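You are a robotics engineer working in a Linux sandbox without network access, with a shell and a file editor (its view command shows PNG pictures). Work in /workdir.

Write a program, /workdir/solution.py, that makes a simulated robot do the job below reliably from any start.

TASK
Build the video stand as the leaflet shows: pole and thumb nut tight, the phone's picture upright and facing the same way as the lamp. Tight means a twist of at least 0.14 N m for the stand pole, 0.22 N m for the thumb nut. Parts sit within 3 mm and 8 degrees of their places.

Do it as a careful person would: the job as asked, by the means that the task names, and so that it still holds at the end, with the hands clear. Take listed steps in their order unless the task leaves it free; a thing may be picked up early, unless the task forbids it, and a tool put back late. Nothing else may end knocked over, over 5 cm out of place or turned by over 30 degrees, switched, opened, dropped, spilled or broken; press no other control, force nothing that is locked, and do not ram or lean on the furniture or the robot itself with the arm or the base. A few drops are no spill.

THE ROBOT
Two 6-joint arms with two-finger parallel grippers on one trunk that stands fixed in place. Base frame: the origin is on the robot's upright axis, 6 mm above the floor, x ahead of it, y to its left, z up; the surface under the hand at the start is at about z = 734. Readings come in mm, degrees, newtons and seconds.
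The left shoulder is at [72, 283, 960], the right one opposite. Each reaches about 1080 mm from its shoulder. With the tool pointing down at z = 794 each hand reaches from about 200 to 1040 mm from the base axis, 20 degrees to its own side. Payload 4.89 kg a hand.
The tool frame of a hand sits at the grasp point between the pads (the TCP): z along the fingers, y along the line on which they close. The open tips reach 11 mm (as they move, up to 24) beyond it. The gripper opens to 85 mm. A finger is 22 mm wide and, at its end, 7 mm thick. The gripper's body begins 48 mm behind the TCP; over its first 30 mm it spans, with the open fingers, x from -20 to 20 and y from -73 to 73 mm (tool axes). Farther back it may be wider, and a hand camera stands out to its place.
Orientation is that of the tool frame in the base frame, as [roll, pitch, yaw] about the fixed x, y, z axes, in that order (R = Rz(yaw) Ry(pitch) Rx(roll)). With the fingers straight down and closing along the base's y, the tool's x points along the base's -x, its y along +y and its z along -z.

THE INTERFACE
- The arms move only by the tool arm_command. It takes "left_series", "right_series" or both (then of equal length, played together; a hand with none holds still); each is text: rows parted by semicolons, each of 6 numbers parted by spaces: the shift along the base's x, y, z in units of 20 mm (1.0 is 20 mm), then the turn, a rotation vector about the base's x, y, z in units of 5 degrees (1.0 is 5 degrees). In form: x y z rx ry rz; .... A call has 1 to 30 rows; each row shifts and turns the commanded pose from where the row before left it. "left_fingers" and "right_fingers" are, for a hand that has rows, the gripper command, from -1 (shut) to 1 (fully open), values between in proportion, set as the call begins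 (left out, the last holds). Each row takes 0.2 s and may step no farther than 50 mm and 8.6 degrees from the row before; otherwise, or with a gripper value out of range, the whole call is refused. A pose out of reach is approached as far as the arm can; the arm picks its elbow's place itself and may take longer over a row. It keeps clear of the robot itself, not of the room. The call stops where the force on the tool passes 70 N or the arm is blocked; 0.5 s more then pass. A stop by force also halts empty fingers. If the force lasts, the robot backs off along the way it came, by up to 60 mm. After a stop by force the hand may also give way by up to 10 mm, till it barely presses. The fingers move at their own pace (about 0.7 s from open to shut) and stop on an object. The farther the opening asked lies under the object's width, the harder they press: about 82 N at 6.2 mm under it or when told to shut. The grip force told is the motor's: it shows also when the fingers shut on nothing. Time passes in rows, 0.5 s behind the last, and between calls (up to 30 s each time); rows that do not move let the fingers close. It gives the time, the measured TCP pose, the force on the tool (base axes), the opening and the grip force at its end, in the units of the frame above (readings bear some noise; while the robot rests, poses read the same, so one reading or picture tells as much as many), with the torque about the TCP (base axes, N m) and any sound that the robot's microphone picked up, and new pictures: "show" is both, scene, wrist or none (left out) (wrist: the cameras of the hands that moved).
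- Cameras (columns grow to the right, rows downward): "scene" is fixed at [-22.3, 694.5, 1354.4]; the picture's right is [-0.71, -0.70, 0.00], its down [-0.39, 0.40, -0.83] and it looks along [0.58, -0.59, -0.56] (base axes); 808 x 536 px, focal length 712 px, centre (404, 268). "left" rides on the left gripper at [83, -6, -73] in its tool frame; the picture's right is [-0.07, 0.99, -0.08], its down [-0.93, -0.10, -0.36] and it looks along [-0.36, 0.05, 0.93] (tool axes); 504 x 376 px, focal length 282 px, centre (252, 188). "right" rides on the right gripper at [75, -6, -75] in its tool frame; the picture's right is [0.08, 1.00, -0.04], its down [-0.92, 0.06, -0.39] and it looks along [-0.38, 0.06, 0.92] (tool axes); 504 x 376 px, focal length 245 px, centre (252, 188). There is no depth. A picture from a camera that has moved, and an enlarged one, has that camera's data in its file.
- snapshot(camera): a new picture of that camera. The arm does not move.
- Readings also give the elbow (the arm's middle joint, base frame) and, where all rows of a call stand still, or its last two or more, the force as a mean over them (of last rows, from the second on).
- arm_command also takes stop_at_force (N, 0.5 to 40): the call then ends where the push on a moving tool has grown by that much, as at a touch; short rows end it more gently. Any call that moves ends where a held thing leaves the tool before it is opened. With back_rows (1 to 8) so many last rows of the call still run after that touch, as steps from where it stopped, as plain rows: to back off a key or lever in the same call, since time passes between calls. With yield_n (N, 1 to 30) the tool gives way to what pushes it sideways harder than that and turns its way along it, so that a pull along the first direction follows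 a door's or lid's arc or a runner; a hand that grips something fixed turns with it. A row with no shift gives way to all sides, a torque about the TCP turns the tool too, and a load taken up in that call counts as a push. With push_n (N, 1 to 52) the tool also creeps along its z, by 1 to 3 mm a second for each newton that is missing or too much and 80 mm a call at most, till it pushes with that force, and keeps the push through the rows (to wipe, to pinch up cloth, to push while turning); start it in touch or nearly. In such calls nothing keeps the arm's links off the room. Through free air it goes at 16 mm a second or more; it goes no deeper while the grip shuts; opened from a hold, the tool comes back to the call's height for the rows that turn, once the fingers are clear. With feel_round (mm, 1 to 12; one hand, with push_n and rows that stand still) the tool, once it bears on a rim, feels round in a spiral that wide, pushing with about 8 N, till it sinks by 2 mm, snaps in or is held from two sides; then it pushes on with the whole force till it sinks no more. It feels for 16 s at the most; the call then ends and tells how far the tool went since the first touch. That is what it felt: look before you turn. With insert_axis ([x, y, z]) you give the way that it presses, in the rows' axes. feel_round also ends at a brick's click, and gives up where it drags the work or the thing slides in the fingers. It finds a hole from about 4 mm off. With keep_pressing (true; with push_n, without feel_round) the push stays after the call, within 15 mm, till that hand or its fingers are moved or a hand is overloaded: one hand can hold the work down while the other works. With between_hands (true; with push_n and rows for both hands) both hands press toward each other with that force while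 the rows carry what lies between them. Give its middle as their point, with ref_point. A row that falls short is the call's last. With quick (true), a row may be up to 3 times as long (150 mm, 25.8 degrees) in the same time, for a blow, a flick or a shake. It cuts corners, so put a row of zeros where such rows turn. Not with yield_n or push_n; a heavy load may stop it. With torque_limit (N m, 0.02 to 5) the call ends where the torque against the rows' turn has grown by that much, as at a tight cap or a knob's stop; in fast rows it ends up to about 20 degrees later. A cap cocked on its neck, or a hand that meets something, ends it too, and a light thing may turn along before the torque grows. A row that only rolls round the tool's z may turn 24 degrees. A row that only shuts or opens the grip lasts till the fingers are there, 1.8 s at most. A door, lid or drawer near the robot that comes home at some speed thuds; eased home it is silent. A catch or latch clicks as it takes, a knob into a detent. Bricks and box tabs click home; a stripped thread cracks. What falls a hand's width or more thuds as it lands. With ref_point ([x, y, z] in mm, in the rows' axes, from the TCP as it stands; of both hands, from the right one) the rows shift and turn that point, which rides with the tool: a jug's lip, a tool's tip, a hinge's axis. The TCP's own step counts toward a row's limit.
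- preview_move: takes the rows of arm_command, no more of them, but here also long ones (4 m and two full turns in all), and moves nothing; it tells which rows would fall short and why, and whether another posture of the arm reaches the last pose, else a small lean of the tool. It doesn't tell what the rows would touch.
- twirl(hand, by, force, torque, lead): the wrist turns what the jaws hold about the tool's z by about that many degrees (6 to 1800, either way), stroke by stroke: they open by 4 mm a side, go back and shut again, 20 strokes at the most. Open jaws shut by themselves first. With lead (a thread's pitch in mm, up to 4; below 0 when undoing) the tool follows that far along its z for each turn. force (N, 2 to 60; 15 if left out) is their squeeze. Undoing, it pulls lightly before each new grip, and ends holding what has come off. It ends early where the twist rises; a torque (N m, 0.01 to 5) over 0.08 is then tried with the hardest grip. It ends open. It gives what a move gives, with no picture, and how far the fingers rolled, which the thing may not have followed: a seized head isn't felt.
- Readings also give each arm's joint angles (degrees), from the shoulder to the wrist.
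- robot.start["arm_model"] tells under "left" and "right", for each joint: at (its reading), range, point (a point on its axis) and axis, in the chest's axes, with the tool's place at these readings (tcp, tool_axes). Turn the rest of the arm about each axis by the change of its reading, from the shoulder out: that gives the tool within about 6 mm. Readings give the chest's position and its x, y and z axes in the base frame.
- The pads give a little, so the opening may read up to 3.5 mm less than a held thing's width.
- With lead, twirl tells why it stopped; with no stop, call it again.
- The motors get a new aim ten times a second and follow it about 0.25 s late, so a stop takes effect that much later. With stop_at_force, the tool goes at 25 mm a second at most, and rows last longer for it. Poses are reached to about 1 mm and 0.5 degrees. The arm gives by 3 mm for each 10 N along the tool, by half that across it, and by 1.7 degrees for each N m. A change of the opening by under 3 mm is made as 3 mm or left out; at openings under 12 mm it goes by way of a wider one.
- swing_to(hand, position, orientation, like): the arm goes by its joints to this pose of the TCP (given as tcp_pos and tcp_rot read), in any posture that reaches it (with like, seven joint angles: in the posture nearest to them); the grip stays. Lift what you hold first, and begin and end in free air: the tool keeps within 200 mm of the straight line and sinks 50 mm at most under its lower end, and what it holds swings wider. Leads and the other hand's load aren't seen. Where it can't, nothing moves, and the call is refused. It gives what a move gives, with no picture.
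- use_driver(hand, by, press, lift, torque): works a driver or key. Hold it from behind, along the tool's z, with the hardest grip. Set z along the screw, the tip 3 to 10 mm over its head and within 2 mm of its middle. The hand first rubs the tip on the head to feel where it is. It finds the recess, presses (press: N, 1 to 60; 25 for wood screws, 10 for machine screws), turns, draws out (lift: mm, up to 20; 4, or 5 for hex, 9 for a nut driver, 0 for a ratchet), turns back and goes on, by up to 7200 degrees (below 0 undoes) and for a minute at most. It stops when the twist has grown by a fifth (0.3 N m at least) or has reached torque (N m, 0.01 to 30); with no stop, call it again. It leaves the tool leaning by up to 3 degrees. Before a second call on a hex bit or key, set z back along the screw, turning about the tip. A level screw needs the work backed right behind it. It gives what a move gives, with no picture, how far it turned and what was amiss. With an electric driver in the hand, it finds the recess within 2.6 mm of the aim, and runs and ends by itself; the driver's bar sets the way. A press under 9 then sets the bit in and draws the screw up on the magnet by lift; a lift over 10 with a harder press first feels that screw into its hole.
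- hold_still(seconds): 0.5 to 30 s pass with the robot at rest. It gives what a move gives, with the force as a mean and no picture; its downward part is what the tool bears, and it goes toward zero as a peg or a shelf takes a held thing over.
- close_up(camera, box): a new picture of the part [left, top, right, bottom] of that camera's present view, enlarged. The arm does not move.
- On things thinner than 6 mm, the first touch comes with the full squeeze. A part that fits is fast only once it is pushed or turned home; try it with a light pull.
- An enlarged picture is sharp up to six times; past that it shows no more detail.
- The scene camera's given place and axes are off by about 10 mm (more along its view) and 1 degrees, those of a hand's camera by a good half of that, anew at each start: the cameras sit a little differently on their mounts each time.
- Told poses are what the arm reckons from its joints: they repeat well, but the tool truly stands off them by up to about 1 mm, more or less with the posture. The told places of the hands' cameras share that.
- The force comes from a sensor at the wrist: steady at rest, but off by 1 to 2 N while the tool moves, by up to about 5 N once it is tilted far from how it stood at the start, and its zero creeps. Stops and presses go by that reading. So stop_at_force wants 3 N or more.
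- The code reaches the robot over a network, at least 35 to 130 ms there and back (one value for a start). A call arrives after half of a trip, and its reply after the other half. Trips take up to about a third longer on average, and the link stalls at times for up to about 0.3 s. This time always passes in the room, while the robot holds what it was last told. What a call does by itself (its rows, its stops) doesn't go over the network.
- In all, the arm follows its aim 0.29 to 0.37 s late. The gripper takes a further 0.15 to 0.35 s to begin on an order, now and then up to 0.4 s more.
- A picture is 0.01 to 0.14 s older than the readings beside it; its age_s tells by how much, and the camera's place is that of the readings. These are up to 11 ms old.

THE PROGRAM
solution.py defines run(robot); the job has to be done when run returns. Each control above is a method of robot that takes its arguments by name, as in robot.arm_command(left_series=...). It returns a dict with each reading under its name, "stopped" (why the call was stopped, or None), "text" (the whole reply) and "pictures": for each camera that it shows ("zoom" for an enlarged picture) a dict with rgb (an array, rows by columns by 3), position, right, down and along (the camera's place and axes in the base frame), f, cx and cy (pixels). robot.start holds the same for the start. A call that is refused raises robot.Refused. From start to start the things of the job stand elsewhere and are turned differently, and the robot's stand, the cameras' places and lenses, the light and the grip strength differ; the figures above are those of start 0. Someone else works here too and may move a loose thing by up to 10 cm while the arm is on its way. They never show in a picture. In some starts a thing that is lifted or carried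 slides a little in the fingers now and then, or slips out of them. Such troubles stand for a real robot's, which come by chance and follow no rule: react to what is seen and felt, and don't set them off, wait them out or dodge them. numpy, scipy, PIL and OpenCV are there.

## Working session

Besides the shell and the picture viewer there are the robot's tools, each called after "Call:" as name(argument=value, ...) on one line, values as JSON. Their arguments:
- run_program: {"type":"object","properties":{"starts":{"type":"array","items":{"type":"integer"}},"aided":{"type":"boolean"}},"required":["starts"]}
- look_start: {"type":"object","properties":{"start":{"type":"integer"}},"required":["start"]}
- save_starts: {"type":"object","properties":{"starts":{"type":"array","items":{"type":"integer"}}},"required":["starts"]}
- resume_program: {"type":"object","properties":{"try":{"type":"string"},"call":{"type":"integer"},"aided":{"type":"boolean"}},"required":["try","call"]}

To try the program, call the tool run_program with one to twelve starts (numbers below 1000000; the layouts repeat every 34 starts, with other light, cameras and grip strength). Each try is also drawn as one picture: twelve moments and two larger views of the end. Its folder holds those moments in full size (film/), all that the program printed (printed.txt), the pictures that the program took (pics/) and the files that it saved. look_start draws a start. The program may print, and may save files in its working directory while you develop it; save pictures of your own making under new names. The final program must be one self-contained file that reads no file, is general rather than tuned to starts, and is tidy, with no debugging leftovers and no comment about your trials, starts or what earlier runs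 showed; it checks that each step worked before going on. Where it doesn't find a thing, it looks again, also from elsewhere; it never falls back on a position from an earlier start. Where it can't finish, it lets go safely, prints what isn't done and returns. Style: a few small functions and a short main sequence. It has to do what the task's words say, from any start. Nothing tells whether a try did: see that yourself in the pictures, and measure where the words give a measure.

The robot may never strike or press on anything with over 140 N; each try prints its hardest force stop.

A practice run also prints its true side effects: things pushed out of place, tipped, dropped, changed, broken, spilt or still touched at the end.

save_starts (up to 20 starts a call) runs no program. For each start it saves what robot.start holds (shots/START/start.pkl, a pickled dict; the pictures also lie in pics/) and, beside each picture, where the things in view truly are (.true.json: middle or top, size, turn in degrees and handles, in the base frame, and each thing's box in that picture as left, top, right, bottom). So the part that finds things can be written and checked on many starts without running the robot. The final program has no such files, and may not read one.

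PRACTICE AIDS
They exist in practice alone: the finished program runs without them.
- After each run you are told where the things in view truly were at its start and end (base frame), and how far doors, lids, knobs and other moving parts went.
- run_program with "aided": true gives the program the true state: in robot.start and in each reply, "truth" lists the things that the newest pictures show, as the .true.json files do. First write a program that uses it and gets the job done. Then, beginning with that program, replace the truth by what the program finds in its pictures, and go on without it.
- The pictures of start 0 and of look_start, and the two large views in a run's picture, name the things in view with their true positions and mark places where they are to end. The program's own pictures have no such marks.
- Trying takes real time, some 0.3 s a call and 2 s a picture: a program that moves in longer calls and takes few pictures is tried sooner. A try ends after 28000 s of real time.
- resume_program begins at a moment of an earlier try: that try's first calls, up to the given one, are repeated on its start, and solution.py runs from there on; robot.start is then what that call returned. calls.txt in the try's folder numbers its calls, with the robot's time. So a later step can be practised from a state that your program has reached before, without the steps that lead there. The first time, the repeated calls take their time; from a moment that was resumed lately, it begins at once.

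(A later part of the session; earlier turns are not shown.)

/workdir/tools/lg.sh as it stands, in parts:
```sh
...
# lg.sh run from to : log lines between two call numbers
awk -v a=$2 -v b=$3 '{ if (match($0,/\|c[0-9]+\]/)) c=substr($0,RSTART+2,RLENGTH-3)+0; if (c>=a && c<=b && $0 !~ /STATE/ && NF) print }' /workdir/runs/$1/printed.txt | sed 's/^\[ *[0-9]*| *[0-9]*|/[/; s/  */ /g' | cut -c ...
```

Call:
run_program(starts=[25,27,29,30,31], aided=true)

```text
start 25: the program ran to its end; ended at 1818 s after 924 calls; force stops 0; side effects: none; picture: runs/039_start25/film.png
truly, at the start (base frame, mm): stand foot middle [522.0, 146.0, 763.0], turned -90.0 degrees; cross bar middle [384.0, 134.0, 756.0], turned -78.0 degrees; riser middle [275.0, 459.0, 757.0], turned -148.0 degrees; riser middle [367.0, -95.0, 769.0], turned 158.0 degrees; phone cradle middle [520.0, 299.0, 765.0], turned 107.0 degrees; demo phone middle [580.0, -43.0, 780.0], turned 101.0 degrees; video lamp middle [582.0, 485.0, 756.0], turned 167.0 degrees; amber diffuser middle [380.0, -20.0, 777.0], turned -79.0 degrees; lamp battery middle [630.0, -31.0, 777.0], turned -101.0 degrees; microphone holder middle [449.0, -217.0, 755.0], turned 31.0 degrees; microphone middle [566.0, -180.0, 769.0], turned -44.0 degrees; windscreen middle [588.0, 118.0, 767.0]; stand pole middle [257.0, 267.0, 755.0], turned 155.0 degrees; thumb nut middle [348.0, 382.0, 757.0], turned -92.0 degrees; video stand leaflet middle [780.0, 207.0, 871.0], turned -84.0 degrees; beige work board middle [451.0, 155.0, 751.0], turned -79.0 degrees
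truly, at the end (base frame, mm): stand foot middle [527.0, 143.0, 763.0], turned -83.0 degrees; cross bar middle [520.0, 125.0, 828.0], turned -23.0 degrees; riser middle [436.0, 181.0, 842.0], turned 158.0 degrees; riser middle [619.0, 105.0, 842.0], turned 157.0 degrees; phone cradle middle [510.0, 102.0, 838.0], turned 157.0 degrees; demo phone middle [509.0, 102.0, 870.0], turned -23.0 degrees; video lamp middle [438.0, 185.0, 878.0], turned -22.0 degrees; amber diffuser middle [433.0, 174.0, 891.0], turned -22.0 degrees; lamp battery middle [441.0, 194.0, 892.0], turned -22.0 degrees; microphone holder middle [618.0, 105.0, 866.0], turned 66.0 degrees; microphone middle [618.0, 106.0, 896.0], turned -44.0 degrees; windscreen middle [619.0, 105.0, 920.0]; stand pole middle [527.0, 143.0, 805.0], turned -8.0 degrees; thumb nut middle [527.0, 143.0, 841.0], turned -76.0 degrees
0.  -2.9]
The windscreen is in its place.
[ 2630| 266|c908] ===== demo phone
[ 2630| 266|c908] STATE demo_phone_again
[ 2638| 267|c914]    fit locate_bar cross bar 0.58 moved [-1.7 -4.9  0.8] [-0.  -0.   4.9]
[ 2645| 268|c920]    sight demo phone 2 views [ 0.2  1.9  0.1 -0.   0. ]
[ 2645| 268|c920]    fit sits demo phone 0.47 moved [ 1.5 -1.4 -0.7] [-0.1  0.   0.3] phone cradle 0.58 moved [ 0.1  0.3 -0.5] [ 0.  -0.   0.2]
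The demo phone is in its place.
The video stand is built.
------------------------------------------------------------------------------------------------------------------------------------------------------------------------------------------------------------------------------------------------------------------------------------------------------------------------------------------------------------------------------------------------------------------------------------------------------------------------------------------------------------------------------------------------------------------------------------------------------------------------------------------------------------------------------------------------------------------------------------------------------------------------------------------------------------------------------------------------------------------------------------------------------------------------------------------------------------------------------------------------------------------------------------------------------------------------------------------------------------------------------------------------------------------------------------------------------------------------------------------------------------------------------------------------------------------------------------------------------------------------------------------------------------------------------------------------------------------------------------------------------------------------------------------------------------------------------------------------------------------------------------------------------------------------------------------------------------------------------------------------------------------------------------------------------------------------------------------------------------------------
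[ 2650| 269|c924] VERDICT OK | creen 2.0/0 yaw 1 yaw 0 turns [-83.0, -8.0, -76.0] were [[-83.0, -8.0, -76.0]]
EVENTS c554 the video lamp is no longer where it was. c697 the amber diffuser is no longer where it was.

start 27: the program ran to its end; ended at 1965 s after 922 calls; force stops 0; side effects: none; picture: runs/039_start27/film.png
truly, at the start (base frame, mm): stand foot middle [463.0, -125.0, 757.0], turned -122.0 degrees; cross bar middle [348.0, -69.0, 749.0], turned -108.0 degrees; riser middle [294.0, 237.0, 751.0], turned -21.0 degrees; riser middle [261.0, 30.0, 751.0], turned -144.0 degrees; phone cradle middle [388.0, 222.0, 758.0], turned 50.0 degrees; demo phone middle [465.0, -306.0, 773.0], turned 82.0 degrees; video lamp middle [269.0, 119.0, 756.0], turned 60.0 degrees; amber diffuser middle [309.0, -231.0, 770.0], turned -96.0 degrees; lamp battery middle [598.0, -240.0, 759.0], turned 92.0 degrees; microphone holder middle [573.0, -316.0, 749.0], turned 59.0 degrees; microphone middle [426.0, -409.0, 763.0], turned 178.0 degrees; windscreen middle [415.0, -330.0, 762.0]; stand pole middle [636.0, 63.0, 744.0], turned -61.0 degrees; thumb nut middle [479.0, 70.0, 751.0], turned -112.0 degrees; beige work board middle [425.0, -86.0, 745.0], turned -96.0 degrees; video stand leaflet middle [795.0, -129.0, 865.0], turned -95.0 degrees
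truly, at the end (base frame, mm): stand foot middle [467.0, -122.0, 757.0], turned -107.0 degrees; cross bar middle [452.0, -111.0, 821.0], turned -127.0 degrees; riser middle [408.0, -200.0, 834.0], turned -37.0 degrees; riser middle [527.0, -45.0, 834.0], turned -127.0 degrees; phone cradle middle [432.0, -95.0, 831.0], turned 52.0 degrees; demo phone middle [432.0, -95.0, 862.0], turned -128.0 degrees; video lamp middle [530.0, -47.0, 870.0], turned -128.0 degrees; amber diffuser middle [521.0, -40.0, 884.0], turned -128.0 degrees; lamp battery middle [537.0, -53.0, 884.0], turned 52.0 degrees; microphone holder middle [408.0, -200.0, 859.0], turned 50.0 degrees; microphone middle [407.0, -200.0, 888.0], turned -180.0 degrees; windscreen middle [408.0, -200.0, 912.0]; stand pole middle [467.0, -122.0, 798.0], turned -168.0 degrees; thumb nut middle [467.0, -122.0, 834.0], turned -62.0 degrees
6| 335|c906] ===== demo phone
[ 2666| 335|c906] STATE demo_phone_again
[ 2675| 336|c912]    fit locate_bar cross bar 0.46 moved [-0.1  0.3  0.1] [ 0.  -0.   0.5]
[ 2685| 337|c918]    sight demo phone 2 views [1.4 0.9 0.6 0.  0. ]
[ 2686| 337|c918]    fit sits demo phone 0.53 moved [-0.   0.3  0.1] [ 0.2 -0.   0.1] phone cradle 0.43 moved [ 0.6  0.5 -0.5] [ 0.  -0.  -0.7]
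The demo phone is in its place.
The video stand is built.
------------------------------------------------------------------------------------------------------------------------------------------------------------------------------------------------------------------------------------------------------------------------------------------------------------------------------------------------------------------------------------------------------------------------------------------------------------------------------------------------------------------------------------------------------------------------------------------------------------------------------------------------------------------------------------------------------------------------------------------------------------------------------------------------------------------------------------------------------------------------------------------------------------------------------------------------------------------------------------------------------------------------------------------------------------------------------------------------------------------------------------------------------------------------------------------------------------------------------------------------------------------------------------------------------------------------------------------------------------------------------------------------------------------------------------------------------------------------------------------------------------------------------------------------------------------------------------------------------------------------------------------------------------------------------------------------------------------------------------------------------------------------------------------------------------------------------------------------------------------------
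[ 2691| 338|c922] VERDICT OK | creen 1.9/0 yaw -1 yaw -1 turns [-107.0, -168.0, -62.0] were [[-107.0, -168.0, -62.0]]
EVENTS c134 the stand pole is no longer where it was. c152 the stand pole is no longer where it was. c757 the lamp battery is not fast in its place.

start 29: the program ran to its end; ended at 1585 s after 777 calls; force stops 0; side effects: none; picture: runs/039_start29/film.png
truly, at the start (base frame, mm): stand foot middle [692.0, -46.0, 762.0], turned -81.0 degrees; cross bar middle [564.0, -48.0, 754.0], turned 69.0 degrees; riser middle [603.0, -364.0, 768.0], turned 154.0 degrees; riser middle [612.0, -181.0, 768.0], turned 55.0 degrees; phone cradle middle [592.0, 217.0, 764.0], turned -20.0 degrees; demo phone middle [673.0, -326.0, 780.0], turned 77.0 degrees; video lamp middle [853.0, 116.0, 765.0], turned -2.0 degrees; amber diffuser middle [490.0, -218.0, 776.0], turned -103.0 degrees; lamp battery middle [526.0, -443.0, 765.0], turned -79.0 degrees; microphone holder middle [771.0, -114.0, 765.0], turned -165.0 degrees; microphone middle [715.0, 45.0, 780.0], turned 129.0 degrees; windscreen middle [719.0, -312.0, 766.0]; stand pole middle [834.0, 200.0, 761.0], turned -92.0 degrees; thumb nut middle [644.0, 73.0, 756.0], turned -115.0 degrees; beige work board middle [634.0, -80.0, 749.0], turned -103.0 degrees
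truly, at the end (base frame, mm): stand foot middle [693.0, -45.0, 762.0], turned -74.0 degrees; cross bar middle [688.0, -65.0, 831.0], turned -14.0 degrees; riser middle [795.0, -71.0, 845.0], turned 166.0 degrees; riser middle [592.0, -19.0, 845.0], turned 75.0 degrees; phone cradle middle [682.0, -92.0, 841.0], turned -14.0 degrees; demo phone middle [682.0, -92.0, 875.0], turned -14.0 degrees; video lamp middle [593.0, -15.0, 883.0], turned -14.0 degrees; amber diffuser middle [591.0, -27.0, 898.0], turned 166.0 degrees; lamp battery middle [595.0, -6.0, 898.0], turned -14.0 degrees; microphone holder middle [795.0, -71.0, 871.0], turned 167.0 degrees; microphone middle [795.0, -72.0, 903.0], turned 130.0 degrees; windscreen middle [795.0, -72.0, 928.0]; stand pole middle [693.0, -45.0, 806.0], turned -13.0 degrees; thumb nut middle [693.0, -46.0, 845.0], turned 131.0 degrees
761]    fit sits windscreen 0.40 moved [-0.7 -0.2 -0.2] [-1.7  3.4  0.6] microphone 0.55 moved [ 0.2 -0.2 -0.9] [0. 0. 0.]
The windscreen is in its place.
[ 2259| 220|c761] ===== demo phone
[ 2259| 220|c761] STATE demo_phone_again
[ 2271| 221|c767]    fit locate_bar cross bar 0.46 moved [-0.3  0.2  0.9] [-0. -0. -0.]
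[ 2280| 222|c773]    sight demo phone 2 views [-0.5 -0.2  0.2 -0.3  0. ]
[ 2280| 223|c773]    fit sits demo phone 0.53 moved [-0.2 -0.3  0.1] [-0.3  0.3 -0. ] phone cradle 0.47 moved [ 0.  -0.2 -0.6] [ 0. -0. -0.]
The demo phone is in its place.
The video stand is built.
------------------------------------------------------------------------------------------------------------------------------------------------------------------------------------------------------------------------------------------------------------------------------------------------------------------------------------------------------------------------------------------------------------------------------------------------------------------------------------------------------------------------------------------------------------------------------------------------------------------------------------------------------------------------------------------------------------------------------------------------------------------------------------------------------------------------------------------------------------------------------------------------------------------------------------------------------------------------------------------------------------------------------------------------------------------------------------------------------------------------------------------------------------------------------------------------------------------------------------------------------------------------------------------------------------------------------------------------------------------------------------------------------------------------------------------------------------------------------------------------------------------------------------------------------------------------------------------------------------------------------------------------------------------------------------------------------------------------------------------------------------------------------------------------------------------------------------------------------------------------
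[ 2286| 223|c777] VERDICT OK | yaw 0 yaw 0 turns [-74.0, -13.0, 131.0] were [[-74.0, -14.0, 129.0]]
EVENTS

start 30: the program ran to its end; ended at 1927 s after 917 calls; force stops 0; side effects: none; picture: runs/039_start30/film.png
truly, at the start (base frame, mm): stand foot middle [510.0, -173.0, 756.0], turned -19.0 degrees; cross bar middle [433.0, -63.0, 749.0], turned 69.0 degrees; riser middle [453.0, 269.0, 751.0], turned -15.0 degrees; riser middle [488.0, -368.0, 762.0], turned -87.0 degrees; phone cradle middle [537.0, 116.0, 758.0], turned 81.0 degrees; demo phone middle [525.0, -342.0, 773.0], turned 80.0 degrees; video lamp middle [708.0, 0.0, 760.0], turned 16.0 degrees; amber diffuser middle [376.0, -242.0, 770.0], turned -102.0 degrees; lamp battery middle [346.0, 1.0, 759.0], turned -167.0 degrees; microphone holder middle [313.0, -350.0, 760.0], turned -73.0 degrees; microphone middle [560.0, 30.0, 774.0], turned 80.0 degrees; windscreen middle [343.0, -452.0, 749.0]; stand pole middle [366.0, 176.0, 745.0], turned -100.0 degrees; thumb nut middle [492.0, 146.0, 751.0], turned -34.0 degrees; beige work board middle [497.0, -97.0, 744.0], turned -99.0 degrees; video stand leaflet middle [860.0, -98.0, 864.0], turned -93.0 degrees
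truly, at the end (base frame, mm): stand foot middle [512.0, -173.0, 756.0], turned -12.0 degrees; cross bar middle [495.0, -163.0, 822.0], turned -122.0 degrees; riser middle [565.0, -89.0, 836.0], turned -31.0 degrees; riser middle [459.0, -258.0, 836.0], turned -122.0 degrees; phone cradle middle [474.0, -149.0, 832.0], turned 58.0 degrees; demo phone middle [474.0, -149.0, 864.0], turned -122.0 degrees; video lamp middle [568.0, -91.0, 872.0], turned -121.0 degrees; amber diffuser middle [558.0, -85.0, 886.0], turned 59.0 degrees; lamp battery middle [576.0, -96.0, 886.0], turned 59.0 degrees; microphone holder middle [459.0, -258.0, 860.0], turned -30.0 degrees; microphone middle [459.0, -258.0, 891.0], turned 87.0 degrees; windscreen middle [459.0, -258.0, 915.0]; stand pole middle [512.0, -173.0, 799.0], turned 87.0 degrees; thumb nut middle [512.0, -173.0, 835.0], turned 105.0 degrees
 its place.
[ 2658| 241|c901] ===== demo phone
[ 2658| 241|c901] STATE demo_phone_again
[ 2671| 242|c907]    fit locate_bar cross bar 0.54 moved [-0.1  0.7 -0.6] [-0.   0.  -0.1]
[ 2682| 243|c913]    sight demo phone 2 views [-1.   0.9 -1.  -0.1  0. ]
[ 2683| 243|c913]    fit sits demo phone 0.48 moved [-0.8  0.7 -0. ] [0.5 1.  0. ] phone cradle 0.47 moved [ 0.  -0.5 -0.2] [0.  0.  0.1]
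The demo phone is in its place.
The video stand is built.
------------------------------------------------------------------------------------------------------------------------------------------------------------------------------------------------------------------------------------------------------------------------------------------------------------------------------------------------------------------------------------------------------------------------------------------------------------------------------------------------------------------------------------------------------------------------------------------------------------------------------------------------------------------------------------------------------------------------------------------------------------------------------------------------------------------------------------------------------------------------------------------------------------------------------------------------------------------------------------------------------------------------------------------------------------------------------------------------------------------------------------------------------------------------------------------------------------------------------------------------------------------------------------------------------------------------------------------------------------------------------------------------------------------------------------------------------------------------------------------------------------------------------------------------------------------------------------------------------------------------------------------------------------------------------------------------------------------------------------------------------------------------------------------------------------------------------------------------------------------------
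[ 2689| 244|c917] VERDICT OK | yaw 1 yaw 0 turns [-12.0, 87.0, 105.0] were [[-12.0, 87.0, 105.0]]
EVENTS c599 the amber diffuser slipped out of the fingers. c621 the fingers missed the amber diffuser. c709 the amber diffuser is not fast in its place.

start 31: the program ran to its end; ended at 1712 s after 846 calls; force stops 0; side effects: none; picture: runs/039_start31/film.png
truly, at the start (base frame, mm): stand foot middle [549.0, -131.0, 772.0], turned -117.0 degrees; cross bar middle [432.0, -105.0, 764.0], turned 97.0 degrees; riser middle [650.0, -20.0, 778.0], turned 57.0 degrees; riser middle [453.0, -441.0, 778.0], turned 156.0 degrees; phone cradle middle [551.0, -11.0, 774.0], turned 136.0 degrees; demo phone middle [584.0, -374.0, 790.0], turned 86.0 degrees; video lamp middle [476.0, 175.0, 788.0], turned -18.0 degrees; amber diffuser middle [387.0, -295.0, 786.0], turned -94.0 degrees; lamp battery middle [650.0, -111.0, 787.0], turned 83.0 degrees; microphone holder middle [678.0, -244.0, 763.0], turned -1.0 degrees; microphone middle [609.0, -226.0, 790.0], turned 161.0 degrees; windscreen middle [549.0, -268.0, 776.0]; stand pole middle [719.0, 119.0, 759.0], turned -36.0 degrees; thumb nut middle [401.0, 75.0, 766.0], turned 52.0 degrees; beige work board middle [508.0, -137.0, 759.0], turned -94.0 degrees
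truly, at the end (base frame, mm): stand foot middle [552.0, -127.0, 772.0], turned -123.0 degrees; cross bar middle [532.0, -122.0, 840.0], turned -103.0 degrees; riser middle [528.0, -229.0, 855.0], turned 77.0 degrees; riser middle [576.0, -26.0, 855.0], turned 166.0 degrees; phone cradle middle [505.0, -116.0, 851.0], turned -103.0 degrees; demo phone middle [506.0, -117.0, 885.0], turned -103.0 degrees; video lamp middle [581.0, -26.0, 893.0], turned -104.0 degrees; amber diffuser middle [568.0, -23.0, 907.0], turned -104.0 degrees; lamp battery middle [591.0, -29.0, 908.0], turned 76.0 degrees; microphone holder middle [528.0, -229.0, 881.0], turned -13.0 degrees; microphone middle [528.0, -229.0, 912.0], turned 170.0 degrees; windscreen middle [529.0, -230.0, 938.0]; stand pole middle [552.0, -127.0, 816.0], turned 3.0 degrees; thumb nut middle [552.0, -127.0, 854.0], turned -17.0 degrees
windscreen 0.57 moved [ 0.  0. -0.] [-0.1 -0.1  0.4] microphone 0.40 moved [ 0.1 -0.   0.8] [ 0.  -0.   0.2]
The windscreen is in its place.
[ 2439| 209|c829] ===== demo phone
[ 2439| 209|c829] STATE demo_phone_again
[ 2451| 210|c836]    fit locate_bar cross bar 0.52 moved [ 0.2 -0.1 -0.5] [ 0.   0.  -0.2]
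[ 2459| 211|c842]    sight demo phone 2 views [-0.   0.7  0.3 -0.2  0. ]
[ 2460| 212|c842]    fit sits demo phone 0.47 moved [-0.4  0.1 -0.2] [ 0.3  0.6 -0. ] phone cradle 0.46 moved [ 0.4 -0.1  0.8] [ 0. -0. -0.]
The demo phone is in its place.
The video stand is built.
------------------------------------------------------------------------------------------------------------------------------------------------------------------------------------------------------------------------------------------------------------------------------------------------------------------------------------------------------------------------------------------------------------------------------------------------------------------------------------------------------------------------------------------------------------------------------------------------------------------------------------------------------------------------------------------------------------------------------------------------------------------------------------------------------------------------------------------------------------------------------------------------------------------------------------------------------------------------------------------------------------------------------------------------------------------------------------------------------------------------------------------------------------------------------------------------------------------------------------------------------------------------------------------------------------------------------------------------------------------------------------------------------------------------------------------------------------------------------------------------------------------------------------------------------------------------------------------------------------------------------------------------------------------------------------------------------------------------------------------------------------------------------------------------------------------------------------------------------------------------
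[ 2464| 212|c846] VERDICT OK | creen 2.5/0 yaw -1 yaw 0 turns [-123.0, 3.0, -17.0] were [[-123.0, 2.0, -17.0]]
EVENTS
```

```bash
cd /workdir; for r in 039_start31 039_start25 039_start27; do grep -h "surveyed" runs/$r/printed.txt | cut -c20-; grep -h -B3 -A3 "      press" runs/$r/printed.txt | sed 's/^\[ *[0-9]*| *[0-9]*|/[/; s/  */ /g' | cut -c1-200 | grep -v "fit worth"; done
```

```text
rveyed; missing [] k 0.998
[c718] fit measure windscreen 0.48 moved [-0. 0. 0.1] [ 0. -0.2 3.1] microphone 0.51 moved [ 2.1 0.7 -1.1] [ 0. -0. 1.3]
[c723] lowered -2.3 d [-0.1 -0.5 -2.4] F [1.4, -0.5, 0.9] M [0.11, 0.1, 0.07] open 28.9 0.4
[c726] TRUE ophone [528.0, -229.0, 912.0] y170.0 t0 [880.0, 945.0]; screen [529.0, -230.0, 940.0] yNone tNone 959.0;
[c730] press False d [0.3 0.1 0.3] F [-0.7, 0.0, 2.5] M [0.01, -0.07, 0.02] open 0.0 24.8
[c732] TRUE ophone [528.0, -230.0, 912.0] y170.0 t0 [880.0, 944.0]; screen [529.0, -230.0, 937.0] yNone tNone 953.0;
[c734] TRUE ophone [528.0, -229.0, 912.0] y170.0 t0 [880.0, 945.0]; screen [529.0, -230.0, 938.0] yNone tNone 956.0;
[c741] fit locate_bar cross bar 0.49 moved [ 0.3 -0.9 1. ] [0. 0. 0.6]
rveyed; missing [] k 0.943
[c805] fit measure windscreen 0.57 moved [-0.1 0. 0.1] [-0. -0. 0.3] microphone 0.49 moved [ 0.1 -0. -1.7] [-0. 0. 1.1]
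[c807] lowered -2.7 d [ 0.2 -0.2 -2.7] F [-0.2, 0.4, 1.3] M [-0.03, -0.02, 0.0] open 27.1 0.1
[c810] TRUE ophone [618.0, 106.0, 896.0] y-44.0 t0 [866.0, 927.0]; screen [619.0, 105.0, 920.0] yNone tNone 937.0;
[c814] press False d [ 0.6 -0.7 0.5] F [-0.2, 0.7, 2.7] M [-0.08, -0.02, 0.0] open 0.0 74.2
[c816] TRUE ophone [619.0, 106.0, 896.0] y-44.0 t0 [865.0, 926.0]; screen [619.0, 105.0, 918.0] yNone tNone 933.0;
[c818] TRUE ophone [618.0, 106.0, 896.0] y-44.0 t0 [866.0, 927.0]; screen [619.0, 105.0, 920.0] yNone tNone 937.0;
[c825] fit locate_bar cross bar 0.57 moved [0.7 1.6 1.8] [-0. -0. 0.9]
urveyed; missing ['video lamp'] k 0.931
[c801] fit measure windscreen 0.51 moved [-0.3 0.1 -0.1] [ 0.2 0.9 -5.7] microphone 0.38 moved [-1.8 0.6 -1.9] [ 0. -0. -1.]
[c806] lowered -2.8 d [-0.6 -0.6 -2.8] F [-0.8, 0.0, 1.4] M [-0.02, -0.1, -0.01] open 27.2 0.3
[c809] TRUE ophone [407.0, -200.0, 888.0] y-180.0 t0 [858.0, 919.0]; screen [408.0, -200.0, 912.0] yNone tNone 929.0;
[c813] press True d [0.7 0.4 1. ] F [-0.7, 0.2, 2.6] M [0.0, -0.09, -0.03] open 0.0 73.2
[c815] TRUE ophone [407.0, -200.0, 888.0] y-180.0 t0 [858.0, 918.0]; screen [408.0, -201.0, 910.0] yNone tNone 925.0;
[c817] TRUE ophone [407.0, -200.0, 888.0] y-180.0 t0 [858.0, 919.0]; screen [408.0, -200.0, 912.0] yNone tNone 929.0;
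[c824] fit locate_bar cross bar 0.49 moved [0.5 0.6 2. ] [ 0. -0. 1.]
```

```bash
cd /workdir && wc -l src/*.py && cat src/g_plan.py
```

```text
  198 src/a_geometry.py
  152 src/b_parts.py
  176 src/c_arm.py
  283 src/d_vision.py
  187 src/e_bench.py
  215 src/f_search.py
  187 src/g_plan.py
  224 src/h_handle.py
  148 src/i_main.py
 1770 total
# ---------------------------------------------------------------- choosing a grip

APPROACH = 35       # the straight last stretch to a grip, and the first one away from it
MEETING = 500, 0, 1060      # where one hand passes a part to the other


@dataclass
class Plan:
    arm: Arm
    hold: np.ndarray        # the part's pose in the tool frame
    target: np.ndarray      # the pose that the part is to get
    width: float
    squeeze: float
    cost: float

    @property
    def opening(self):
        return wide_enough(self.width)


def wide_enough(width):
    return min(round(width) + 10, OPEN)


def lean(tool):
    return angle_between(tool[:3, 2], -Z)


def holds(part, target, most_lean):
    """The ways to hold the part both as it lies and at the target, as (cost, grip, hold); the plainest first."""
    found = []
    for rank, grip in enumerate(part.kind.grips):
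        for yaw, flip, pitch, depth in product(grip.yaws, (-90, 90), range(0, 360, 15), grip.depths):
            tool = (pose(np.multiply(grip.point, part.size), X * grip.roll) @ pose(turn=Z * (yaw + flip))
                    @ pose(turn=Y * pitch) @ pose(Z * (depth * part.size - tip_reach(grip.width * part.size))))
            taking, leaving = lean(part.pose @ tool), lean(target @ tool)
            if taking < 70 and leaving < most_lean:
                cost = (taking / 30) ** 2 + (leaving / 30) ** 2 + leaving / 30 + 0.5 * rank + 0.7 * grip.depths.index(depth)
                found.append((cost + 4 * abs((part.pose @ tool)[2, 1]), grip, inv(tool)))
    return sorted(found, key=lambda item: item[0])


def strain(space, arm, hand, tool, lift):
    """The cost of working at this pose: it grows as the room shrinks and the arm twists, and is infinite where it can't."""
    stations = [tool, tool @ pose(-Z * APPROACH / 2), tool @ pose(-Z * APPROACH), pose(Z * lift) @ tool]
    room = space.beside(hand, tool) if space.under(hand, tool) > 0.8 else 0
    joints = arm.solve(tool) if room > 1 else None
    if joints is None or space.round_links(arm, joints) < 18:
        return np.inf
    room = min(room, *(space.beside(hand, station) for station in stations[1:]))
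    for station in stations[2:]:
        there = arm.solve(station, joints) if room > 1 and not arm.avoids(station) else None
        if there is None or not space.bench.other(arm).can_yield(arm, station, there):
            return np.inf
    return 12 / min(room, 12) - 1 + (joints[6] / 150) ** 4 + ((joints[5] - 90) / 60) ** 4 + ramp(-arm.sign * tool[1, 3], -100, 300)


def plans(bench, part, targets, most_lean, start=None):
    """The ways for one hand to take the part from the start to one of the targets, all tilted alike; the best first."""
    space, found, known = Space(bench, bench.things(part)), [], {}
    part = part if start is None else replace(part, pose=start)

    def cost_at(arm, width, tool):
        key = arm.side, width, tuple((tool * (30, 30, 30, 1)).round().ravel())
        if key not in known:
            known[key] = strain(space, arm, hand_shape(round(width), wide_enough(width)), tool, part.kind.depth + 15)
        return known[key]
    for plain, grip, hold in holds(part, targets[0], most_lean):
        while found and found[0].cost <= plain:
            yield found.pop(0)
        width = grip.width * part.size
        if hand_shape(round(width) + 4).gap(put(hold, part.shape.cloud * part.size)).min() < 0:
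            continue
        for arm, target in product(bench.arms, targets):
            cost = plain + cost_at(arm, width, part.pose @ inv(hold))
            if cost < np.inf:
                cost += cost_at(arm, width, target @ inv(hold))
            if cost < np.inf:
                found.append(Plan(arm, hold, target, width, grip.squeeze, cost + norm(turn_between(part.pose, target)) / 900))
        found.sort(key=lambda plan: plan.cost)
    yield from found


def direct_plan(bench, part, seats, start=None):
    """The best way to take the part straight to a seat, or None; what has a thread is held along its axis."""
    return next(plans(bench, part, seats, 3 if part.kind.torque else 50, start), None)


def free_places(bench, part, attitude):
    """Poses for the part, tilted as given, at a few roomy places on the board."""
    places = put(bench.board.frame, np.mgrid[-280:281:20, -100:101:20, BOARD_TOP:BOARD_TOP + 1].reshape(3, -1).T)
    room = KDTree(Space(bench, bench.things()).points[:, :2]).query(places[:, :2])[0] - part.shape.radius
    worth = room.clip(max=50) - norm(places[:, :2] - (540, part.middle[1] / 2), axis=1) / 12
    chosen = []
    for place in places[np.argsort(-worth)]:
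        if len(chosen) < 3 and all(norm(place - other) > 80 for other in chosen):
            chosen.append(place)
    corners = put(attitude, part.shape.corners * part.size)
    underside = np.r_[corners[:, :2].mean(0), corners[:, 2].min()]
    return [pose(place, Z * turn) @ pose(-underside) @ attitude for place in chosen for turn in range(0, 360, 45)]


def moving_plan(bench, part, attitude):
    """A way to set the part down at a roomy place, tilted as given and turned otherwise than it is, or None."""
    targets = [place for place in free_places(bench, part, attitude) if norm(turn_between(part.pose, place)) > 60]
    return next(plans(bench, part, targets, 70), None)


def staging_plan(bench, part, seats, attitude):
    """A way to set the part down, tilted as given, where it can then be taken straight to a seat, or None."""
    ways = islice(plans(bench, part, free_places(bench, part, attitude), 70), 60)
    firsts = {id(plan.target): plan for plan in reversed(list(ways))}
    return next((plan for plan in sorted(firsts.values(), key=lambda plan: plan.cost)[:6]
                 if direct_plan(bench, part, seats, plan.target)), None)


def share_part(first, second):
    """Whether two hands can hold the part together, and either can come or go meanwhile."""
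    a, b = (hand_shape(round(plan.width), plan.opening) for plan in (first, second))
    between = first.hold @ inv(second.hold)
    return first.arm is not second.arm and between[2, 2] < 0.3 and all(
        a.gap(put(pose(Z * leaving) @ between @ pose(-Z * coming), b.cloud)).min() > 4
        for leaving, coming in [(0, 0), (APPROACH, 0), (0, APPROACH)])


def relay_plans(bench, part, seats):
    """A way for one hand to hold the part out, and one for the other to take it from there to a seat, or None."""
    takings = islice(plans(bench, part, [part.pose], 50), 40)
    leavings = [plan for seat in seats[:2] for plan in islice(plans(bench, part, [seat], 3 if part.kind.torque else 20, seat), 20)]
    space = Space(bench, bench.things(part))
    for first, second in sorted(product(takings, leavings), key=lambda pair: pair[0].cost + pair[1].cost):
        if share_part(first, second):
            a, b = first.hold[2, :3], second.hold[2, :3]
            even = Rotation.align_vectors([Y * first.arm.sign, -Z], [b - a, a + b + 1e-3])[0].as_rotvec(degrees=True)
            for roll in 0, -25, 25:
                meeting = pose(MEETING, Y * roll) @ pose(turn=even) @ pose(-part.shape.middle)
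                if all(strain(space, plan.arm, hand_shape(plan.opening), meeting @ inv(plan.hold) @ pose(-Z * back), 0) < 7
                       for plan in (first, second) for back in (0, APPROACH)):
                    return replace(first, target=meeting), second
    return None


def free_shifts(bench, part):
    """The shifts by which the part can slide, clear of other things and of the table's edges; into the most room first."""
    space, points = Space(bench, bench.things(part)), put(part.frame, thinned(part.shape.cloud, 80))
    from_above = KDTree(space.points[:, :2])

    def room(shift):
        inside = BOARD_HALF + (40, 15) - np.abs(put(inv(bench.board.frame), part.middle + shift)[:2] - (0, 35))
        return np.array([*inside, *(gap(part.shape, pose(shift) @ part.frame) for gap in (space.beside, space.under))])

    def cost(shift):
        drop = (bench.height(points + shift) - bench.height(points)).max()
        return 2 * drop + norm(shift) / 10 - from_above.query((points + shift)[:, :2])[0].clip(max=70).mean()
    least = room(0 * X).clip(max=0) - 1
    shifts = [put(pose(turn=Z * bearing), X * length) for length in (30, 60, 90) for bearing in range(0, 360, 20)]
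    return sorted((shift for shift in shifts if all((room(shift * k / 6) > least).all() for k in range(6, 0, -1))), key=cost)


def shoving_plan(bench, part):
    """A way to push the part into more room with the tips of the shut fingers, as (arm, tool, shift), or None."""
    hand, everything, space = hand_shape(0), Space(bench, bench.things()), Space(bench, bench.things(part))
    points, tips = put(part.frame, part.shape.cloud), hand.corners[hand.corners[:, 2] > 0]
    level = points[:, 2].min() + min(5, 0.45 * np.ptp(points[:, 2]))
    for shift in free_shifts(bench, part):
        way, offsets = unit(shift), (points - part.middle) * (1, 1, 0)
        behind = part.middle + way * ((offsets @ way)[norm(np.cross(offsets, way), axis=1) < 12].min() - 14)
        for slant, bearing, roll in product((0, 25, 45, 60), range(0, 360, 30), range(0, 360, 90)):
            tool = pose(behind, Z * bearing) @ pose(turn=Y * (180 - slant)) @ pose(-Z * tip_reach(0), Z * roll)
            tool[2, 3] += level - put(tool, tips)[:, 2].min()
            if (slant or not roll) and all(space.beside(hand, pose(shift * k / 6) @ tool) > 2 for k in range(7)):
                for arm in bench.arms:
                    if strain(everything, arm, hand, tool, 0) + strain(space, arm, hand, pose(shift) @ tool, 0) < 16:
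                        return arm, tool, shift
    return None


def roomiest(bench, bar):
    """The bar's seats that leave the most room over the loose parts, with its front towards the robot if it may be."""
    loose = [(KDTree(put(thing.frame, thing.shape.cloud)[:, :2]), min(thing.shape.radius / 30, 2))
             for thing in bench.things(bench.board, bar) if not thing.fitted]
    outline = np.r_[bar.shape.cloud, CRADLE.shape.cloud + (*BAR_SOCKETS[2], 0)][::9] * bar.size

    def crowding(seat):
        return norm(turn_between(seat, bench.board.pose)) / 300 + sum(
            weight * ramp(tree.query(put(seat, outline)[:, :2])[0].min(), 60, 0) ** 2 for tree, weight in loose)
    return sorted(bar.seats(), key=crowding)[:2]
```

```bash
cd /workdir && cat src/h_handle.py src/i_main.py
```

```text
# ---------------------------------------------------------------- handling the parts

HOVER = 26          # how far over its seat's rim a part is measured; it may have slid down in the fingers
TOUCH = 4           # the force at which a lowered part counts as resting
SNUG = 0.08         # the twist, in N m, that tells that a thread is run down
PITCH = 1.25
WRIST_END = 155     # how far the wrist may roll


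def let_go(arm, distance=APPROACH):
    arm.load = None
    arm.fingers(wide_enough(arm.opening))
    arm.move(arm.aim @ pose(-Z * distance), step=10)


def close_on(part, plan):
    arm = plan.arm
    arm.fingers(plan.width - plan.squeeze)
    if part.kind is not WINDSCREEN and not max(plan.width - 4.5, 1) < arm.opening < plan.width + 2:
        let_go(arm)
        raise Setback(f"the fingers missed the {part.name}")
    arm.take(part, plan.hold)


def grasp(bench, part, plan):
    arm, tool = plan.arm, part.pose @ inv(plan.hold)
    bench.set_fingers(arm, plan.opening)
    bench.go(arm, tool @ pose(-Z * APPROACH))
    seen, view = replace(part), bench.close_view(arm, part.middle, 2 * part.shape.radius + 30)
    score, = fit([[seen]], [view], bench.things(), (3, 2, 1.5), level=[seen])
    if score < 0.7 * LIKELY or norm(view.project(seen.middle) - view.project(part.middle)) * view.grain > 4:
        raise Setback(f"the {part.name} is no longer where it was")
    arm.reach(tool @ pose(-Z * (APPROACH - 6)))
    arm.move(arm.aim @ pose(Z * (APPROACH - 6)), stop_at_force=8)
    if not arm.near(tool):
        arm.move(tool @ pose(-Z * APPROACH))
        raise Setback(f"the fingers met something beside the {part.name}")
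    close_on(part, plan)


def pick_up(bench, part, plan):
    bench.park(bench.other(plan.arm))
    grasp(bench, part, plan)
    way_out = part.pose[:3, 2] if part.pose[2, 2] > 0.98 else Z
    plan.arm.move(pose(way_out * max(25, part.kind.depth + 8)) @ plan.arm.aim, step=5, stop_at_force=8)


def hover(bench, arm, target, depth):
    """Brings the held part over the target, and the other hand's camera to where it sees it from another side."""
    part = arm.load
    bench.go(arm, pose(Z * (depth + HOVER)) @ target @ inv(arm.hold))
    low = part.shape.cloud[(part.shape.cloud[:, 2] < 11) & (np.abs(part.shape.cloud[:, 0]) < 40)]
    for share in 0.55, 0.35, 0.15:
        if go_and_see(bench, bench.other(arm), put(part.frame, thinned(low, 60)), [arm.eye], (68, 55), 270, share):
            break


def measure(bench, arm, *groups):
    """Measures how the part sits in the hand, and the groups of things under it, with both hands' cameras.

    The part may have slid or swung between the pads, but it can't lean towards one of them.
    """
    part, others = arm.load, bench.things()
    views = [bench.close_view(each, part.pose[:3, 3] - HOVER / 2 * Z, 1.2 * part.shape.radius + 75) for each in bench.arms]
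    downhill, locked = unit(arm.tool[:3, 1] * arm.tool[2, 1] - Z), np.cross(arm.tool[:3, 1], part.pose[:3, 2])
    taken = arm.tool @ arm.first_hold

    def worth(guess):
        score, = fit([[guess]], views, others, ROUNDS[1:], locked=locked)
        return score - (norm((guess.pose - taken)[:3, 3]) + angle_between(guess.pose[:3, 2], taken[:3, 2])) / 500
    seen = max([replace(part)] + [replace(part, pose=pose(downhill * slide) @ taken) for slide in range(0, 25, 6)], key=worth)
    if min(fit([[seen], *groups], views, others, ROUNDS[1:] + (1, 1), level=bench.parts, locked=locked)) < 0.7 * LIKELY:
        raise Setback(f"the {part.name} and its place don't look as they should")
    part.pose, arm.hold = seen.pose, inv(arm.tool) @ seen.pose


def lower(arm, target, depth):
    """Lowers the held part straight onto the target; gives how far above that it came to rest."""
    above = pose(Z * (depth + 4)) @ target @ inv(arm.hold)
    arm.reach(above, step=5, stop_at_force=2 * TOUCH)
    if arm.near(above):
        arm.move(pose(-Z * (depth + 7)) @ arm.aim, step=1.5, stop_at_force=TOUCH)
    return (arm.load.pose - target)[2, 3]


def set_down(bench, arm, target):
    part = arm.load
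    hover(bench, arm, target, 10)
    with suppress(Setback):
        measure(bench, arm)
    lower(arm, target, 10)
    let_go(arm)
    part.pose = target


def shove(bench, part, arm, tool, shift):
    bench.park(bench.other(arm))
    bench.set_fingers(arm, 0)
    bench.go(arm, tool @ pose(-Z * APPROACH))
    if not arm.move(tool, stop_at_force=8):
        arm.move(pose(shift) @ tool, step=5, stop_at_force=8)
        part.pose = pose((arm.tool - tool)[:3, 3] - 5 * unit(shift)) @ part.pose
        arm.move(tool, step=20)
    arm.move(tool @ pose(-Z * APPROACH), step=10)
    arm.barred.append(arm.aim)


def hand_over(bench, part, first, second):
    pick_up(bench, part, first)
    bench.go(first.arm, first.target @ inv(first.hold))
    bench.set_fingers(second.arm, second.opening)
    bench.go(second.arm, part.pose @ inv(second.hold) @ pose(-Z * 2 * APPROACH))
    measure(bench, first.arm)
    grasp(bench, part, second)
    let_go(first.arm, 2 * APPROACH)


def catch_thread(bench, arm, slack):
    """Presses the held part onto its thread and turns it about its own axis.

    Tells whether a light pull is then held back, or loads the hand beyond the slack force that it felt in free air.
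    """
    def clockwise(angle):
        return [turned(arm.aim, -Z * turn, arm.load.middle) for turn in np.linspace(0, angle, int(abs(angle)) // 8 + 2)]
    bench.park(bench.other(arm))
    arm.follow(clockwise(min(0, WRIST_END - 180 - arm.roll)))
    arm.follow(clockwise(180), push_n=6, torque_limit=SNUG)
    arm.ease()
    rest = arm.aim
    arm.move(pose(Z * 4.5) @ rest, step=1)
    if caught := arm.force[2] < slack - 2.5 or (arm.tool - rest)[2, 3] < 1:
        arm.move(rest, step=1)
    return caught


def insert(bench, plan):
    """Puts the held part into its seat and lets go, or starts it on its thread; gives the plan back.

    Where the part lands on the rim, it is measured again and tried a little to the sides; the round holder, whose turn
    shows only at its peg, is tried a little turned instead.
    """
    arm, part = plan.arm, plan.arm.load
    depth = part.kind.depth * part.size
    on_parent, across = inv(part.parent.pose) @ plan.target, 1.3 * plan.hold[1, :3]
    shifts = [pose(shift) for shift in (0 * Z, 0 * Z, np.cross(across, Z), np.cross(Z, across), across, -across)]
    for nudge in [pose(turn=Z * turn) for turn in (0, 5, -5, 0, 10, -10)] if part.kind is HOLDER else shifts:
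        hover(bench, arm, part.parent.pose @ on_parent, depth)
        measure(bench, arm, bench.stand(part.parent))
        above, slack = arm.aim, arm.force[2]
        short = lower(arm, part.parent.pose @ on_parent @ nudge, depth)
        if short < 2.5 and not part.kind.torque:
            let_go(arm)
            return plan
        if short < depth + 2 and part.kind.torque and catch_thread(bench, arm, slack):
            return plan
        arm.move(pose(Z * (above - arm.aim)[2, 3]) @ arm.aim, step=8)
    raise Setback(f"the {part.name} did not go in")


def press_home(bench, part):
    """Pushes the part down onto its seat with the tips of the shut fingers."""
    top = part.seats()[0][:3, 3] + Z * (part.shape.corners[:, 2].max() * part.size + tip_reach(0))
    space, tools = Space(bench, bench.things(part)), [pose(top, Z * yaw) @ pose(turn=X * 180) for yaw in range(0, 360, 30)]
    arm, tool = min(product(bench.arms, tools), key=lambda way: strain(space, way[0], hand_shape(0), way[1], APPROACH))
    bench.set_fingers(arm, 0)
    bench.go(arm, pose(Z * APPROACH) @ tool)
    arm.move(pose(-Z * 5) @ tool, step=1.5, stop_at_force=TOUCH)
    arm.move(pose(Z * APPROACH) @ tool, step=10)


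def on_axis(arm, part):
    """The tool's pose, turned as it is, for a deep grip on the part at the end of its thread."""
    grip = part.kind.grips[0]
    level = (grip.point[2] - grip.depths[0]) * part.size + tip_reach(grip.width * part.size)
    return pose(part.seats()[0][:3, 3] + Z * level, Z * heading(arm.tool)) @ pose(turn=X * 180)


def run_down(bench, arm):
    """Spins the part between the fingers down its thread; tells whether it came to a stop."""
    for _ in range(4):
        if arm.read(bench.robot.twirl(hand=arm.side, by=1800, force=30, torque=SNUG, lead=PITCH))["stopped"]:
            return arm.opening > arm.grip
    return False


def tighten(part, plan, torque, push):
    """Grips hard and turns on in small steps, pressing so that the foot stays put; tells whether that torque was felt.

    It gives up once the fingers have slid so far down that they might rub on something else.
    """
    arm, level = plan.arm, on_axis(plan.arm, part)[2, 3]
    arm.move(pose(Z * (level + 2 - arm.tool[2, 3])) @ arm.aim @ pose(turn=Z * min(0, WRIST_END - 80 - arm.roll)))
    slack = arm.moment[2]
    close_on(part, plan)
    for _ in range(36):
        arm.follow([arm.aim @ pose(turn=Z * (2 if part.kind is NUT else 1))] * 2, push_n=push)
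        tight, sunk = arm.moment[2] - slack > torque, arm.tool[2, 3] < level - 2.5
        if tight or sunk:
            break
    arm.ease()
    arm.load = None
    return tight and not sunk


def screw_tight(bench, part, plan):
    """Sets the hand true to the thread, runs the part down, tightens it and lets go; tells whether it got tight."""
    arm, tight = plan.arm, False
    bench.park(bench.other(arm))
    let_go(arm, 0)
    arm.reach(pose(Z * (part.pose - part.seats()[0])[2, 3]) @ on_axis(arm, part))
    for margin, push in (2.2, 18), (2, 26), (1.65, 16), (1.5, 28), (1.25, 22):
        if not run_down(bench, arm) or (tight := tighten(part, plan, margin * part.kind.torque, push)):
            break
    let_go(arm)
    return tight


def sits(bench, part, views):
    """Whether the views show the part in a seat; if so, it counts as fitted."""
    score, _ = fit([[part], bench.stand(part.parent)], views, bench.things(), ROUNDS[2:] + (1,), level=[part.parent])
    seat = min(part.seats(), key=lambda seat: norm(turn_between(seat, part.pose)))
    if score > 0.7 * LIKELY and alike(part.pose, seat, 2.5, 30) and angle_between(part.pose[:3, 2], Z) < 6:
        part.pose, part.fitted = seat if part.kind is BAR else part.seats()[0], True
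    return part.fitted
# ---------------------------------------------------------------- the job

def neighbours(bench, part, within):
    """The loose parts near this one, the nearest first."""
    gaps = {thing: thing.shape.gap(put(inv(thing.frame) @ part.frame, part.shape.cloud)).min()
            for thing in bench.things(bench.board, bench.leaflet, part) if not thing.fitted}
    return sorted((thing for thing in gaps if gaps[thing] < within), key=gaps.get)


def move_away(bench, part):
    """Sets the part down at a roomy place; tells whether there was a way."""
    locate(bench, part)
    if plan := moving_plan(bench, part, part.pose):
        pick_up(bench, part, plan)
        set_down(bench, plan.arm, plan.target)
    return bool(plan)


def rearrange(bench, part, seats):
    """Lays the part down so that it can be taken better; if it can't be taken at all, moves a near neighbour or shoves it."""
    if part.pose[2, 2] < -0.8:
        plan = first_of(moving_plan(bench, part, pose(turn=axis * 90)) for axis in (X, -X, Y, -Y))
    else:
        plan = first_of(staging_plan(bench, part, seats, attitude) for attitude in (np.eye(4), part.pose))
    if not plan or Space(bench, bench.things(part)).beside(hand_shape(plan.opening), part.pose @ inv(plan.hold)) < 3:
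        plan = moving_plan(bench, part, part.pose) or plan
    if plan:
        pick_up(bench, part, plan)
        set_down(bench, plan.arm, plan.target)
    elif not any(move_away(bench, thing) for thing in neighbours(bench, part, 70)):
        if not (way := shoving_plan(bench, part)):
            raise Setback(f"no grip on the {part.name} is within reach")
        shove(bench, part, *way)


def clear_foot(bench):
    """Moves the loose parts away that lie so near the foot that the bar would shut them in."""
    foot, _, bar, *_ = bench.parts
    for thing in neighbours(bench, foot, 22):
        if thing is not bar:
            move_away(bench, thing)


def fetch(bench, part):
    """Gets the part into a hand so that it can be fitted, laying it better first where needed, and gives that plan."""
    for _ in range(4):
        seats = roomiest(bench, part) if part.kind is BAR else part.seats()
        if plan := direct_plan(bench, part, seats):
            pick_up(bench, part, plan)
            return plan
        if (part.kind.symmetry > 90 or part.pose[2, 2] < -0.5) and (relay := relay_plans(bench, part, seats)):
            hand_over(bench, part, *relay)
            return relay[1]
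        rearrange(bench, part, seats)
        locate(bench, part)
    raise Setback(f"the {part.name} can't be taken the way it has to go in")


def put_aside(bench):
    """Lays down what the hands still hold, upright or as it lay; at worst right under where it is."""
    for arm in filter(lambda arm: arm.busy, bench.arms):
        part, space = arm.load, Space(bench, bench.things(arm.load))
        tools = [place @ inv(arm.hold) for attitude in (np.eye(4), arm.source) for place in free_places(bench, part, attitude)]
        for tool in sorted(tools, key=lambda tool: lean(tool) / 10 + strain(space, arm, arm.hand, tool, 25))[:4]:
            with suppress(Setback):
                set_down(bench, arm, tool @ arm.hold)
            if not arm.busy:
                break
        else:
            arm.move(pose(-Z * bench.height(arm.tool[:3, 3])) @ arm.aim, step=5, stop_at_force=TOUCH)
            let_go(arm)


def regrip(bench, part):
    """Takes hold of a part that is on its thread already, and gives the plan for that."""
    seat = part.seats()[0]
    part.pose = pose(part.middle - replace(part, pose=seat).middle) @ seat
    if not (plan := direct_plan(bench, part, [seat])):
        raise Setback(f"no grip on the {part.name} is within reach")
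    grasp(bench, part, plan)
    return plan


def over_seat(part):
    offset = min((part.middle - replace(part, pose=seat).middle for seat in part.seats()), key=norm)
    return norm(offset[:2]) < 7 and abs(offset[2]) < part.kind.depth + 2


def inspect(bench, part):
    """Whether the part sits in its place, wherever the work on it has pushed the stand."""
    locate_stand(bench)
    part.pose = part.seats()[0]
    return sits(bench, part, close_views(bench, part))


def fit_part(bench, part):
    """One try at fitting the part, from wherever it is; tells whether it worked. What clings to its seat is never lifted."""
    views = locate(bench, part)
    begun = over_seat(part)
    if part.kind.torque:
        plan = regrip(bench, part) if begun else insert(bench, fetch(bench, part))
        return screw_tight(bench, part, plan) and inspect(bench, part)
    if begun and sits(bench, part, views):
        return True
    if part.kind is not WINDSCREEN:
        insert(bench, fetch(bench, part))
        return sits(bench, part, [bench.close_view(arm, part.middle, 2 * part.shape.radius + 40) for arm in bench.arms])
    if not begun:
        insert(bench, fetch(bench, part))
    press_home(bench, part)
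    return inspect(bench, part)


def install(bench, part):
    """Fits the part, or makes sure that it still sits in its place."""
    part.fitted = False
    for arm in bench.arms:
        arm.barred.clear()
    for _ in range(10):
        try:
            put_aside(bench)
            locate_stand(bench)
            if part.kind is BAR:
                clear_foot(bench)
            if fit_part(bench, part):
                return print(f"The {part.name} is in its place.")
            print(f"Trying again: the {part.name} is not fast in its place.")
        except (Setback, bench.robot.Refused) as setback:
            if part.pose is None:
                raise
            print(f"Trying again: {setback}.")
    raise Setback(f"the {part.name} could not be fitted")


def run(robot):
    bench = Bench(robot)
    topmost = [part for part in bench.parts if not part.kind.torque and all(other.parent is not part for other in bench.parts)]
    try:
        survey(bench)
        for part in bench.parts[1:] + topmost:
            install(bench, part)
        print("The video stand is built.")
    except Exception as trouble:
        print(f"Stopped: {trouble}. Not fitted:", ", ".join(part.name for part in bench.parts if not part.fitted))
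        with suppress(Setback):
            put_aside(bench)
    for arm in 2 * bench.arms:
        bench.park(arm)
```

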